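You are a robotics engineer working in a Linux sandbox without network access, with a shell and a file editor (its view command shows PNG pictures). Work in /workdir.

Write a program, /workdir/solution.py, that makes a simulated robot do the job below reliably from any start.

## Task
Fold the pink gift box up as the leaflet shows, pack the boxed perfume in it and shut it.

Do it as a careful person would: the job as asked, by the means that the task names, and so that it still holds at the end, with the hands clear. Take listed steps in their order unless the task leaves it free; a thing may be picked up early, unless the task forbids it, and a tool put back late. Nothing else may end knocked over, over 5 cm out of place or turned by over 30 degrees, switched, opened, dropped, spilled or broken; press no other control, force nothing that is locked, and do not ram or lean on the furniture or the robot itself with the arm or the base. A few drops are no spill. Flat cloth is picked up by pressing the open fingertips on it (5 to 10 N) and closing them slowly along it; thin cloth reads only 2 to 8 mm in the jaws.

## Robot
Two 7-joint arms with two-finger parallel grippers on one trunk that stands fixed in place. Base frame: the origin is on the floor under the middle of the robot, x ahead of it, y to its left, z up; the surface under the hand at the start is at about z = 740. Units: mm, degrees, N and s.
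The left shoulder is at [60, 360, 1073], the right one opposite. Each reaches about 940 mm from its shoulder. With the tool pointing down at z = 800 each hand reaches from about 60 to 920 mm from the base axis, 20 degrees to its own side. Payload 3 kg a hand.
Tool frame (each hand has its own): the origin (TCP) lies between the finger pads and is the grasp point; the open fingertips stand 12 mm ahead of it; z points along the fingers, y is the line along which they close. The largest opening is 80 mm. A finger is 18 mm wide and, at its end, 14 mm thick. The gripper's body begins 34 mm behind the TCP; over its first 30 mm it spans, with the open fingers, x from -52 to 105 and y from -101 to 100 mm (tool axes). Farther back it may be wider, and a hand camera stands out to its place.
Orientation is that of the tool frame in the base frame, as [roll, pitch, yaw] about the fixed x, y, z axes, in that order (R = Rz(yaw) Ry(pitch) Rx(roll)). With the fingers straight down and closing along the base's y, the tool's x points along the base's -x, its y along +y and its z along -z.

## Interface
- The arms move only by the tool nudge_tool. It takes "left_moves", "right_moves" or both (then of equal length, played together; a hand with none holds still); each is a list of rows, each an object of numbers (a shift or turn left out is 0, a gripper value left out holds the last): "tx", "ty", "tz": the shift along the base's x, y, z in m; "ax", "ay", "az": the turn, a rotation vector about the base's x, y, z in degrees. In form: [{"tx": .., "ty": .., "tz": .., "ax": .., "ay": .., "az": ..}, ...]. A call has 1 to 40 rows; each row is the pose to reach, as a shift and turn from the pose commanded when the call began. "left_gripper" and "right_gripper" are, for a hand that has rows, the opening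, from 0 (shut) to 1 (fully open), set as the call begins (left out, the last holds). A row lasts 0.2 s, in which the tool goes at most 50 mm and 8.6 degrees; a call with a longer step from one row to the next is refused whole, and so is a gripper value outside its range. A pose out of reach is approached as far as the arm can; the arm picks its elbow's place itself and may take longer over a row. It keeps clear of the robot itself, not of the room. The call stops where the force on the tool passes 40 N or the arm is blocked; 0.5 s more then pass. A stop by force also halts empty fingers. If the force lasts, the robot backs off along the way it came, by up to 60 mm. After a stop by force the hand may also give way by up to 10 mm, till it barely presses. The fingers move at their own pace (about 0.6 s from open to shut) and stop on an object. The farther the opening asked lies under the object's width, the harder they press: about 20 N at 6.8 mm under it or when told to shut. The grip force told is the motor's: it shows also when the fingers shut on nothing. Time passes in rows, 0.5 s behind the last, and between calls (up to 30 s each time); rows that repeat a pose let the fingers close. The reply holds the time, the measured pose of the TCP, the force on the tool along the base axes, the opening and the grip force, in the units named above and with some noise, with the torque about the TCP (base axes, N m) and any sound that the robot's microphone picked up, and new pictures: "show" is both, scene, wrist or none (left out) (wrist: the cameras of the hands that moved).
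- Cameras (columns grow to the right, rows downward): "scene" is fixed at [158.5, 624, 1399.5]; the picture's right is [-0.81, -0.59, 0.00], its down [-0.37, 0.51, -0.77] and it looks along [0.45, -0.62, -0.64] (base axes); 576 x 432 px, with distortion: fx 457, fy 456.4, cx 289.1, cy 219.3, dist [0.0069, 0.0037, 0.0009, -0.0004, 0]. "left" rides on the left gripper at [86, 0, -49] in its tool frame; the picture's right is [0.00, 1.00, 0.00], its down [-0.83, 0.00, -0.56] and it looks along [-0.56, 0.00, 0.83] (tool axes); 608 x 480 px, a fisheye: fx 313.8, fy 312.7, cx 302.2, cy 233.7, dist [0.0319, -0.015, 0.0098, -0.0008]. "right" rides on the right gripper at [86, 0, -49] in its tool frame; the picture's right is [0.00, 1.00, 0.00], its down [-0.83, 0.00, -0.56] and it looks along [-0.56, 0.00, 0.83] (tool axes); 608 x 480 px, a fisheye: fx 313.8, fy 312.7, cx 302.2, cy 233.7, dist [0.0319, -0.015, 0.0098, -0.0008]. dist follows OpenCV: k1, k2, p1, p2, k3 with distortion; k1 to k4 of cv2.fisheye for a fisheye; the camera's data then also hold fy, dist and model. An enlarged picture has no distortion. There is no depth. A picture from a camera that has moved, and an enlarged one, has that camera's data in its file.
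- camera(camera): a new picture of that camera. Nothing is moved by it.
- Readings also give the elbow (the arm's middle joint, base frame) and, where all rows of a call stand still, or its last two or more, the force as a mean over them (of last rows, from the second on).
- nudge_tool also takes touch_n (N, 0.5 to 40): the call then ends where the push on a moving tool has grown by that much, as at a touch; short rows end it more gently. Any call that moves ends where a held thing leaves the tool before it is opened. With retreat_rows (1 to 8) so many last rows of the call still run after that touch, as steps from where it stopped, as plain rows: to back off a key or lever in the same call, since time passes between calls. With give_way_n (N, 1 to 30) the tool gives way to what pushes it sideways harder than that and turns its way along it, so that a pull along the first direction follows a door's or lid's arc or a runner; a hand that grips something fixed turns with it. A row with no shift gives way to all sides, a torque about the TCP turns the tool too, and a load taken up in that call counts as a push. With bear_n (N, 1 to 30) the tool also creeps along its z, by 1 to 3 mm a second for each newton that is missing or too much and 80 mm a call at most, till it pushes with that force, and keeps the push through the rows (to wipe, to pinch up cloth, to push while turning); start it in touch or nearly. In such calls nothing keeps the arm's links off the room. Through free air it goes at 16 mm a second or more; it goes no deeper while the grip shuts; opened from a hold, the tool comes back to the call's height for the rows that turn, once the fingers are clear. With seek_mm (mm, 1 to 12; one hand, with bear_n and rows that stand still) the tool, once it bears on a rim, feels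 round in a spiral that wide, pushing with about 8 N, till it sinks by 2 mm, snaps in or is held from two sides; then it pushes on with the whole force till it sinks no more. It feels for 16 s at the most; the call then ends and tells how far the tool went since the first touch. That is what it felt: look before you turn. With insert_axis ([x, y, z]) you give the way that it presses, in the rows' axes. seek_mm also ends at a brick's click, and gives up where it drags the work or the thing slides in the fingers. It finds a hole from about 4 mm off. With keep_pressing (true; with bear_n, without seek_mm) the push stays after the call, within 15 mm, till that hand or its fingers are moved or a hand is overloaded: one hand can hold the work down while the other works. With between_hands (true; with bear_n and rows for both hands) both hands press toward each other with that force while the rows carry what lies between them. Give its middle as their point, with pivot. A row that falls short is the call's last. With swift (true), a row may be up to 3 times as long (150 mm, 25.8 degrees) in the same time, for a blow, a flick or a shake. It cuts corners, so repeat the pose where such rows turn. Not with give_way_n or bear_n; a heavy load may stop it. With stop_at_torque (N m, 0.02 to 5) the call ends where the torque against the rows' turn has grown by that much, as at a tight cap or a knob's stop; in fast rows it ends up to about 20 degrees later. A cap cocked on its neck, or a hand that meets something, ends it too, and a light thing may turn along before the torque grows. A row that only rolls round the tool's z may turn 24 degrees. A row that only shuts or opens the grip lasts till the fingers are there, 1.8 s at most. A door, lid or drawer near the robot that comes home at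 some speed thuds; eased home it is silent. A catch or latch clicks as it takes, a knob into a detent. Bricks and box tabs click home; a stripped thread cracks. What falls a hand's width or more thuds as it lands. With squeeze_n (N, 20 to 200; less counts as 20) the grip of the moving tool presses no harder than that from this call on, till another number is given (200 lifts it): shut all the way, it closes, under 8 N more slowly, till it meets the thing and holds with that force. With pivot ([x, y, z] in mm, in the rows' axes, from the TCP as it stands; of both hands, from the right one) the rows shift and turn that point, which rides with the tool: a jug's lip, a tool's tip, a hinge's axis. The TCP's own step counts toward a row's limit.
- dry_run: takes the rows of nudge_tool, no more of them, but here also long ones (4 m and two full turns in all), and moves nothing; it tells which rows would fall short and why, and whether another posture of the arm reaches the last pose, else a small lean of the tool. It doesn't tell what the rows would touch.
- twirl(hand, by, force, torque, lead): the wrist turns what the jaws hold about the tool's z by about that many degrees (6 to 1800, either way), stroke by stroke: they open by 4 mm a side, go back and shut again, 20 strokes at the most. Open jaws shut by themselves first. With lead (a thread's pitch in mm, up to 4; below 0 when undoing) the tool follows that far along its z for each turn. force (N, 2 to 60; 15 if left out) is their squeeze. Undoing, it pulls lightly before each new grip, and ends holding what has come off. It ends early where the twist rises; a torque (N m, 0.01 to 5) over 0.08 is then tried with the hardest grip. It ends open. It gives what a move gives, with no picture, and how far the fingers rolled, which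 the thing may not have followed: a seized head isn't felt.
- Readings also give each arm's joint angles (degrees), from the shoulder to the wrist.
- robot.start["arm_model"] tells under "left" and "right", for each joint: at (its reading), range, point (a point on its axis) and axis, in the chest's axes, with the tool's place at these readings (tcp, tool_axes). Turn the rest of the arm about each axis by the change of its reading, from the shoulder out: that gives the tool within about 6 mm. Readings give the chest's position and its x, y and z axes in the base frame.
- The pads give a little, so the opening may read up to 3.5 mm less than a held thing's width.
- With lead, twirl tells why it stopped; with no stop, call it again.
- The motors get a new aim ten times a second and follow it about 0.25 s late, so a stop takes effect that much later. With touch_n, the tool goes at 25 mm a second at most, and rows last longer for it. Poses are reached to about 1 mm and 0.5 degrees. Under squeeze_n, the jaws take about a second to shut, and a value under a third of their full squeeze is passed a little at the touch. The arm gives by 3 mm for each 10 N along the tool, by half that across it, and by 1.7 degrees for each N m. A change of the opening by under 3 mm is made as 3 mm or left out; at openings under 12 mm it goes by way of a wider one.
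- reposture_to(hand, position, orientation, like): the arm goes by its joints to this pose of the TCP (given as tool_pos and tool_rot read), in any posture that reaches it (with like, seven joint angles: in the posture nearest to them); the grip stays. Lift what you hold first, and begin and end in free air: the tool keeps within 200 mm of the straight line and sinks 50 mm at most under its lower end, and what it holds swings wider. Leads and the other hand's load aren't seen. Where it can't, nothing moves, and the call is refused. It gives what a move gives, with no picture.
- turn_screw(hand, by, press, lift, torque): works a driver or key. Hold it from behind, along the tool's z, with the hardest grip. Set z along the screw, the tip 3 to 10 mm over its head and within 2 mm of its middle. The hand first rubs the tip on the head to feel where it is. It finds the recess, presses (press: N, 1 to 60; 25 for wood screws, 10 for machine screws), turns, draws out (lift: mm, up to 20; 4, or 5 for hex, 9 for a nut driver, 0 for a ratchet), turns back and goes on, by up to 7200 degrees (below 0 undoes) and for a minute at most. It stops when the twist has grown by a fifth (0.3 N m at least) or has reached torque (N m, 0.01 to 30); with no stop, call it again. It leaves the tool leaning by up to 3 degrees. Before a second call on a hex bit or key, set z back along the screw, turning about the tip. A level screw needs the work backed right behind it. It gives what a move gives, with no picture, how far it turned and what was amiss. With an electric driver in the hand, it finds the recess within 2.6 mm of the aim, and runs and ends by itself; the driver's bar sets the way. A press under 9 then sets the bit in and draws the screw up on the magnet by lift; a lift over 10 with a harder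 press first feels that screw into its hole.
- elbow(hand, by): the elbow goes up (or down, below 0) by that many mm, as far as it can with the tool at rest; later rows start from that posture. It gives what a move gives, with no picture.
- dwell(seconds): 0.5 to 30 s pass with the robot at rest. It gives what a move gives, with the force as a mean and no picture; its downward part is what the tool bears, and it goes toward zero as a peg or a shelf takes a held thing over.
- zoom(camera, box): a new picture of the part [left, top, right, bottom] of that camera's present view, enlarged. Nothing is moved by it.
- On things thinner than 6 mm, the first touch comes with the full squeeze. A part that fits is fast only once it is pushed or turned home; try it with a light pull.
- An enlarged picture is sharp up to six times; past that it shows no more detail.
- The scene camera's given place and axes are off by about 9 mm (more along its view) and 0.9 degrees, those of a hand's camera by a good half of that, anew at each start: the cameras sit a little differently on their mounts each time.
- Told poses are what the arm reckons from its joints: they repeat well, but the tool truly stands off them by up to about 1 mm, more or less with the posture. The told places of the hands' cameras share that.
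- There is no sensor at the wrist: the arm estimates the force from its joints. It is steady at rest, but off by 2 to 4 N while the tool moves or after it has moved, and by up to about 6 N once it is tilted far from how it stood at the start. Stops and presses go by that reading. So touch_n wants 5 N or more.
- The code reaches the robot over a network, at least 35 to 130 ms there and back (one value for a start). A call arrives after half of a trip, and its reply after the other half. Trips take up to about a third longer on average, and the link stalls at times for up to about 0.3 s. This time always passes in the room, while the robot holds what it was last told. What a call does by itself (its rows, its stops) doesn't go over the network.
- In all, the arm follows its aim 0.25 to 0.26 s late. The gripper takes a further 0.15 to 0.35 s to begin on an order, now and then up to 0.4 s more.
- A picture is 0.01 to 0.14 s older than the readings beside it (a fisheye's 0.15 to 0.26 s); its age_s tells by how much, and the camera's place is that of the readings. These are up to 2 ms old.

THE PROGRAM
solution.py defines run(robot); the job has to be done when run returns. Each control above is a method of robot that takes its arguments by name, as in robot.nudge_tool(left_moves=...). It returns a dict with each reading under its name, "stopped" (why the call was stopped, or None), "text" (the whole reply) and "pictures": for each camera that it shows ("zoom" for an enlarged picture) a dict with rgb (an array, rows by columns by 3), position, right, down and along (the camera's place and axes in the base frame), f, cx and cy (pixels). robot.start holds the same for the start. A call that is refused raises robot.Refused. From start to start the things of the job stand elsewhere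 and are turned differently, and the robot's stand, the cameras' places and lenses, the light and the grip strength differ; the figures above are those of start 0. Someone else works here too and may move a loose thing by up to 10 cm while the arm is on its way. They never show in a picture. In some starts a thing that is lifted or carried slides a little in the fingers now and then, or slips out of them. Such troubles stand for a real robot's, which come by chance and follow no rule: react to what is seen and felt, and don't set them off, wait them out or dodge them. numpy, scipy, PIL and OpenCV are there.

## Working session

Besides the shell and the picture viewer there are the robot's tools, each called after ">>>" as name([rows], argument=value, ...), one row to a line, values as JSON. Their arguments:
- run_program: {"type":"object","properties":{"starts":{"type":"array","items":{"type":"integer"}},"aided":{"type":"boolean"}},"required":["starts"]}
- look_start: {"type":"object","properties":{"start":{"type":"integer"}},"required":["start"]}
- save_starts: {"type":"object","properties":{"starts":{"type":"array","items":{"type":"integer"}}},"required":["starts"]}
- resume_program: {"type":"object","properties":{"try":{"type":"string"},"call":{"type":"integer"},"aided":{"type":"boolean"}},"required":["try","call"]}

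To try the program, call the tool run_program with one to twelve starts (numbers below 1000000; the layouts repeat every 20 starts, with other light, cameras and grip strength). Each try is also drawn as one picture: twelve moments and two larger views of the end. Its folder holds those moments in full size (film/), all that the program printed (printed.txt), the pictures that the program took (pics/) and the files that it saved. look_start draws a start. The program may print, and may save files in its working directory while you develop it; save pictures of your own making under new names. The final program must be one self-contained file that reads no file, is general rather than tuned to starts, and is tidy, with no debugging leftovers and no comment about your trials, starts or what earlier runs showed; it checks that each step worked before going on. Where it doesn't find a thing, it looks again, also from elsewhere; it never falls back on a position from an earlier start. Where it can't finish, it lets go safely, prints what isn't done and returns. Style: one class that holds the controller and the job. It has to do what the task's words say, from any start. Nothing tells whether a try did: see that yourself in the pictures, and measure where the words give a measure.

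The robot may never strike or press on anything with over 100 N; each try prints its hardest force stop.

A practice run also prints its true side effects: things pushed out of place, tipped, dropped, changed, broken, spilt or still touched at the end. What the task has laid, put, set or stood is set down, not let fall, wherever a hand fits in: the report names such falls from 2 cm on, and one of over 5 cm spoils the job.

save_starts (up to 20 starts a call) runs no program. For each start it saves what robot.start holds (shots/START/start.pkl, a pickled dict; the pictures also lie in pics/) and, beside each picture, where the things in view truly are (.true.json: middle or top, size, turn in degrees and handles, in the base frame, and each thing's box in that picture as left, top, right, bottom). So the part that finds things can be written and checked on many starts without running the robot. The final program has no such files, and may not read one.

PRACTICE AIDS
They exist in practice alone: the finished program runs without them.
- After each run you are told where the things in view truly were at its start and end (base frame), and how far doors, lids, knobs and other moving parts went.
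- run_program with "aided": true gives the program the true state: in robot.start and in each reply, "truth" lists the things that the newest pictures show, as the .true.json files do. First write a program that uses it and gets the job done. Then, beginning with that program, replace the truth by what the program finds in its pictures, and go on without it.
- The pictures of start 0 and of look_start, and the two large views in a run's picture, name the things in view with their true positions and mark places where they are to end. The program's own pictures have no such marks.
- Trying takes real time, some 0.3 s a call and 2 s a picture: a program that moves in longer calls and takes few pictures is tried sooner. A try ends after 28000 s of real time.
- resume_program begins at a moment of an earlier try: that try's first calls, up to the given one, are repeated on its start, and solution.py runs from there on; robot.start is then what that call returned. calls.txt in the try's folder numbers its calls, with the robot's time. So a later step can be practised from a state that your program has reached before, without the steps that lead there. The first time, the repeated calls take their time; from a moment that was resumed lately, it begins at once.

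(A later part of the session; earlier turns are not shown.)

View /workdir/view/a.png

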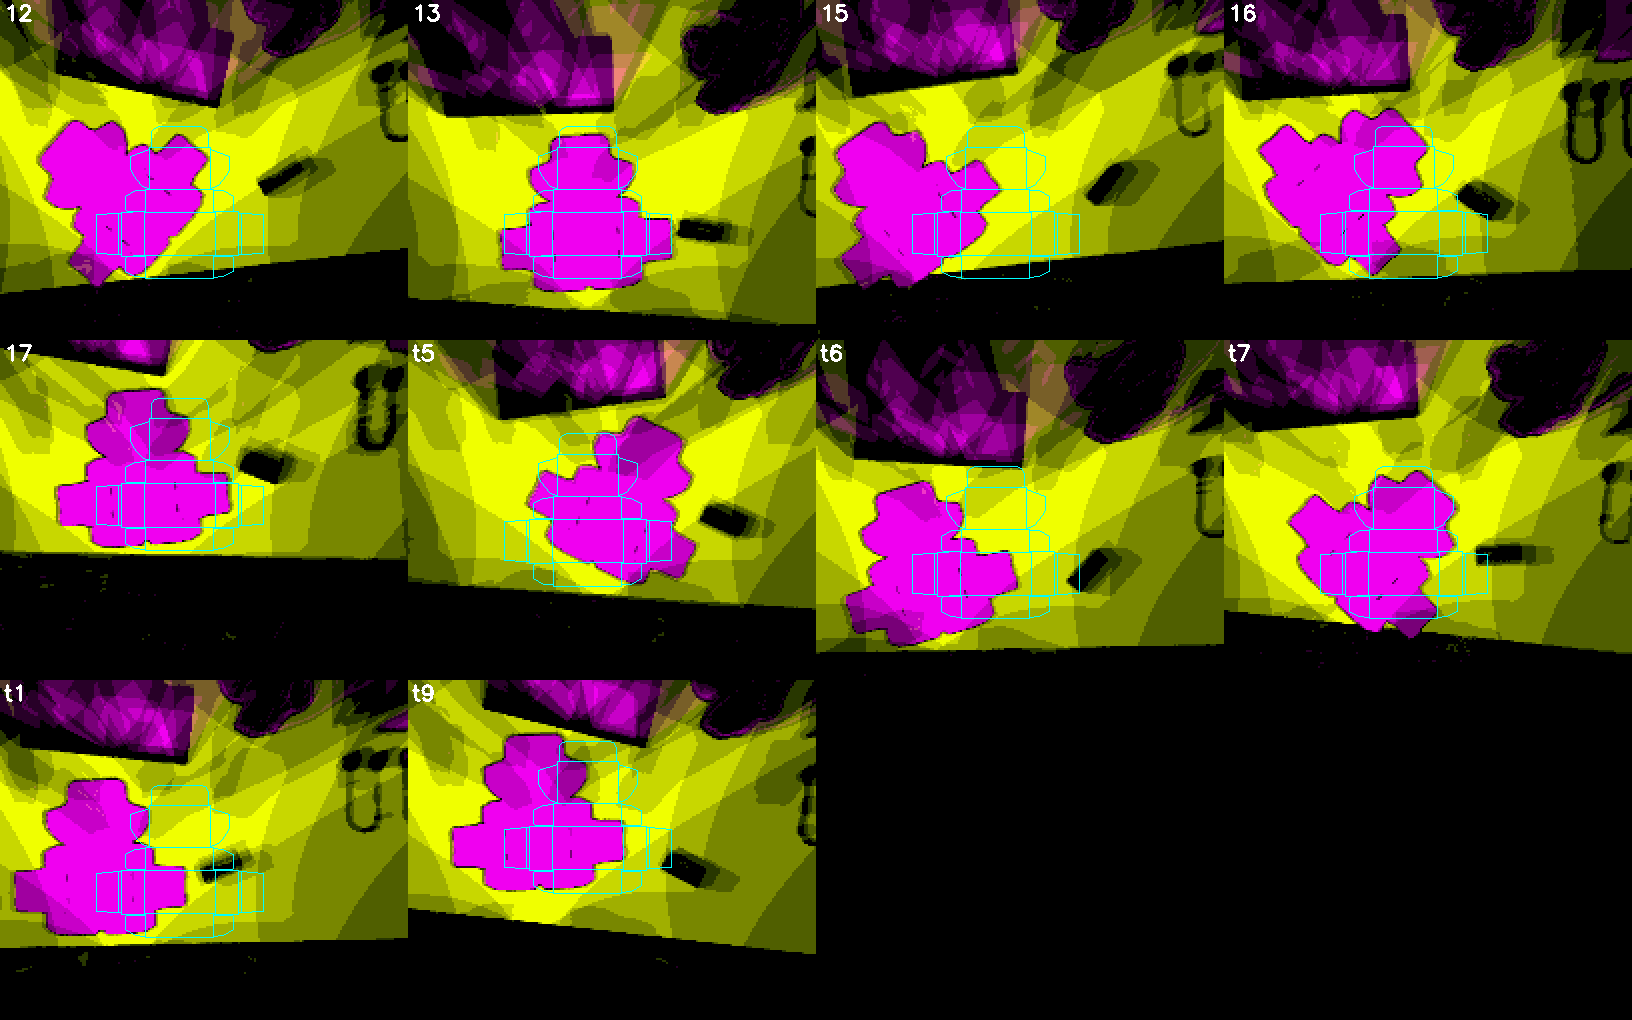

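```bash
cd /workdir; grep -A14 '## pack_perfume 0' runs/043_start6/log.txt | cut -c1-330; echo; for s in 5 7 12 13 15 16 17; do grep 'pack_perfume:' runs/043_start$s/log.txt | sed -n 2p | sed 's/| F=.*LID/LID/' | cut -c1-150; done; echo; grep -h -B1 STOP runs/043_*/log.txt | grep -v 'left the tool' | grep -E 'slide|press:' | cut -c1-260 | head -24
```

```text
## pack_perfume 0
[311] grasp_perfume:608 t=555 L F=-0,-0,21 R p=355,-19,142 o=76.0 F=-1,-1,1 | LID=-55 TUCK=74 lt=95 rt=88 li=85 lw=93 | d=0,0,0
[313] grasp_perfume:608 t=557 L F=0,-0,19 R p=356,-19,72 o=76.0 F=0,-0,2 | LID=-55 TUCK=74 lt=95 rt=88 li=85 lw=93 | d=0,0,0
[315] grasp_perfume:615 t=559 L F=2,-2,19 R p=356,-18,27 o=76.0 F=-0,-0,1 | LID=-55 TUCK=74 lt=95 rt=88 li=85 lw=93 | d=0,0,0
[316] grasp_perfume:616 t=563 L F=1,-2,18 R p=355,-18,27 o=44.8 F=0,-1,1 | LID=-55 TUCK=74 lt=95 rt=88 li=85 lw=93 | d=0,0,0
[318] pack_perfume:458 t=568 L F=0,-2,19 R p=10,-12,99 o=44.8 F=1,-1,1 | LID=-55 lt=95 rt=88 li=85 lw=93 | d=0,0,0
[319] pack_perfume:458 t=568 L F=-0,-2,19 R p=1,2,99 o=44.8 F=1,-1,-0 | LID=-55 lt=95 rt=88 li=85 lw=93 rw=94 | d=0,0,0
[321] pack_perfume:461 t=572 L F=0,1,19 R p=0,2,36 o=44.8 F=-0,0,1 STOP stopped in row 14 (right hand): the force on the tool changed by as much as was asked; the commanded pose now lies on the row's line, as far along as the tool got | LID=-75 lt=95 rt=88 li=85 | d=-0,0,0
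[322] let_go:629 t=574 L F=1,1,21 R p=-0,0,36 o=63.6 F=2,-3,2 | F=88 B=85 lt=95 rt=88 li=85 lw=93 | d=-0,1,1
[323] let_go:631 t=577 L F=1,1,21 R p=0,2,270 o=64.8 F=-0,0,-0 | LID=-55 TUCK=73 lt=95 rt=88 li=85 lw=93 | d=-1,1,1
[324] stand_by:787 t=579 L F=0,2,21 R p=199,-20,231 o=79.6 F=0,0,0 | LID=-55 TUCK=73 lt=95 rt=88 li=85 lw=93 | d=-1,1,1
[325] release:594 t=580 L p=-162,-9,126 o=59.6 F=2,-0,1 | LID=-55 TUCK=73 lt=95 rt=88 li=85 lw=93 rw=94 | d=-1,1,1
[326] stand_by:787 t=581 L p=-252,0,202 o=79.6 F=0,1,2 | TUCK=73 lt=95 rt=88 li=85 lw=93 rw=94 | d=-1,1,1
   q l -86,36,66,137,43,67,42 sw=33 r -61,56,99,136,-59,71,9 sw=57 place 487,77,-91
## FAILED

[273] pack_perfume:458 t=506 L F=-0,-2,21 R p=0,2,100 o=44.7 F=-1,1,-2 | LID=-55 lt=95 rt=88 li=85 ri=92 lw=94 rw=93 | d=-0,0,0
[283] pack_perfume:458 t=527 L F=1,-2,22 R p=-0,2,99 o=44.9 F=-1,1,-1 | LID=-56 lt=95 rt=88 li=85 lw=95 rw=95 | d=-0,0,0
[296] pack_perfume:458 t=532 L F=0,1,21 R p=-0,2,98 o=44.8 F=-1,-1,-2 | LID=-54 lt=95 li=85 lw=95 rw=93 | d=-0,-0,-0
[283] pack_perfume:458 t=512 L F=3,1,19 R p=0,2,99 o=44.8 F=-1,0,-1 | LID=-55 lt=95 rt=87 li=85 ri=93 lw=94 rw=94 | d=-0,-0,-0
[356] pack_perfume:458 t=632 L F=1,-1,21 R p=-0,2,99 o=44.8 F=1,-0,-1 | LID=-55 lt=95 rt=88 li=85 lw=94 rw=94 | d=-0,0,0
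[304] pack_perfume:458 t=568 L F=2,0,19 R p=-0,3,99 o=44.7 F=-2,-2,-1 | LID=-56 lt=95 rt=88 li=85 lw=95 rw=94 | d=-0,0,0
[270] pack_perfume:458 t=484 L F=2,-0,19 R p=0,2,99 o=44.8 F=0,0,-1 | LID=-55 lt=95 rt=88 li=85 ri=92 lw=95 rw=94 | d=0,0,0

[215] press:389 t=392 L p=-84,1,29 o=10.8 F=-3,-3,24 R F=2,2,13 bear=24 | B=88 lt=70 li=108 | d=0,-0,-0
[216] press:390 t=393 L p=-85,1,29 o=10.8 F=1,-0,2 R p=54,-54,43 o=3.0 F=-1,1,-0 STOP stopped (left hand):  at 40 N  | B=88 lt=70 li=109 | d=0,-0,-0
[164] press:386 t=308 L F=0,2,16 R p=83,-1,32 o=17.5 F=-7,-1,-1 | B=79 lfe=84 lbe=82 rt=59 ri=112 | d=-0,1,-0
[96] slide:535 t=167 L p=-175,0,15 o=0.0 F=-2,-1,9 R p=175,-0,15 o=0.0 F=4,-4,14 | B=46 | d=-0,1,0
[97] slide:539 t=168 L p=-165,-49,16 o=0.0 F=-2,1,-1 R p=184,-88,16 o=0.0 F=1,0,1 STOP stopped in row 2 (right hand):  at 40 N  | B=46 | d=10,-67,-7
[222] press:388 t=410 L F=-1,-0,14 R p=84,0,30 o=15.5 F=2,0,8 | B=81 lfe=85 lbe=82 rt=64 ri=111 | d=-0,0,-0
[223] press:389 t=413 L F=0,3,-1 R p=84,1,30 o=11.0 F=0,-1,3 bear=24 STOP stopped in row 10 (right hand):  at 40 N  | B=82 lfe=85 lbe=82 rt=68 ri=110 | d=-1,0,-0
[286] press:386 t=506 L p=-83,-1,33 o=15.5 F=2,-0,-2 R F=2,3,14 | B=88 lt=75 rt=88 li=97 | d=-1,1,-0
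[200] press:386 t=358 L p=-83,-0,33 o=18.8 F=8,-3,0 R F=-2,1,15 | B=88 lt=82 rt=88 li=85 | d=-2,-0,0
[199] press:387 t=371 L p=-86,-0,34 o=11.3 F=-4,-1,4 R F=2,-0,16 | B=88 lt=70 rt=88 li=107 | d=-3,-0,0
[61] slide:535 t=109 L p=-175,0,15 o=0.0 F=-1,-1,13 R p=175,-0,15 o=0.0 F=3,-2,10 | B=47 | d=-0,-0,0
[62] slide:539 t=110 L p=-156,-59,16 o=0.0 F=1,-0,-1 R p=194,-74,15 o=0.0 F=1,-2,0 STOP stopped in row 2 (right hand):  at 40 N  | B=46 | d=19,-65,-3
[74] slide:535 t=127 L p=-174,-1,15 o=0.0 F=-3,-0,12 R p=175,-0,15 o=0.0 F=4,-0,10 | B=46 | d=-0,-0,0
[75] slide:539 t=128 L p=-156,-52,15 o=0.0 F=0,1,1 R p=193,-69,15 o=0.0 F=1,-0,1 STOP stopped in row 3 (right hand):  at 48 N  | F=29 | d=18,-60,-4
[213] press:386 t=398 L p=-87,-1,31 o=11.5 F=-1,2,1 R F=1,0,14 | B=88 lt=70 rt=88 li=107 | d=-2,0,0 tilt=2
```

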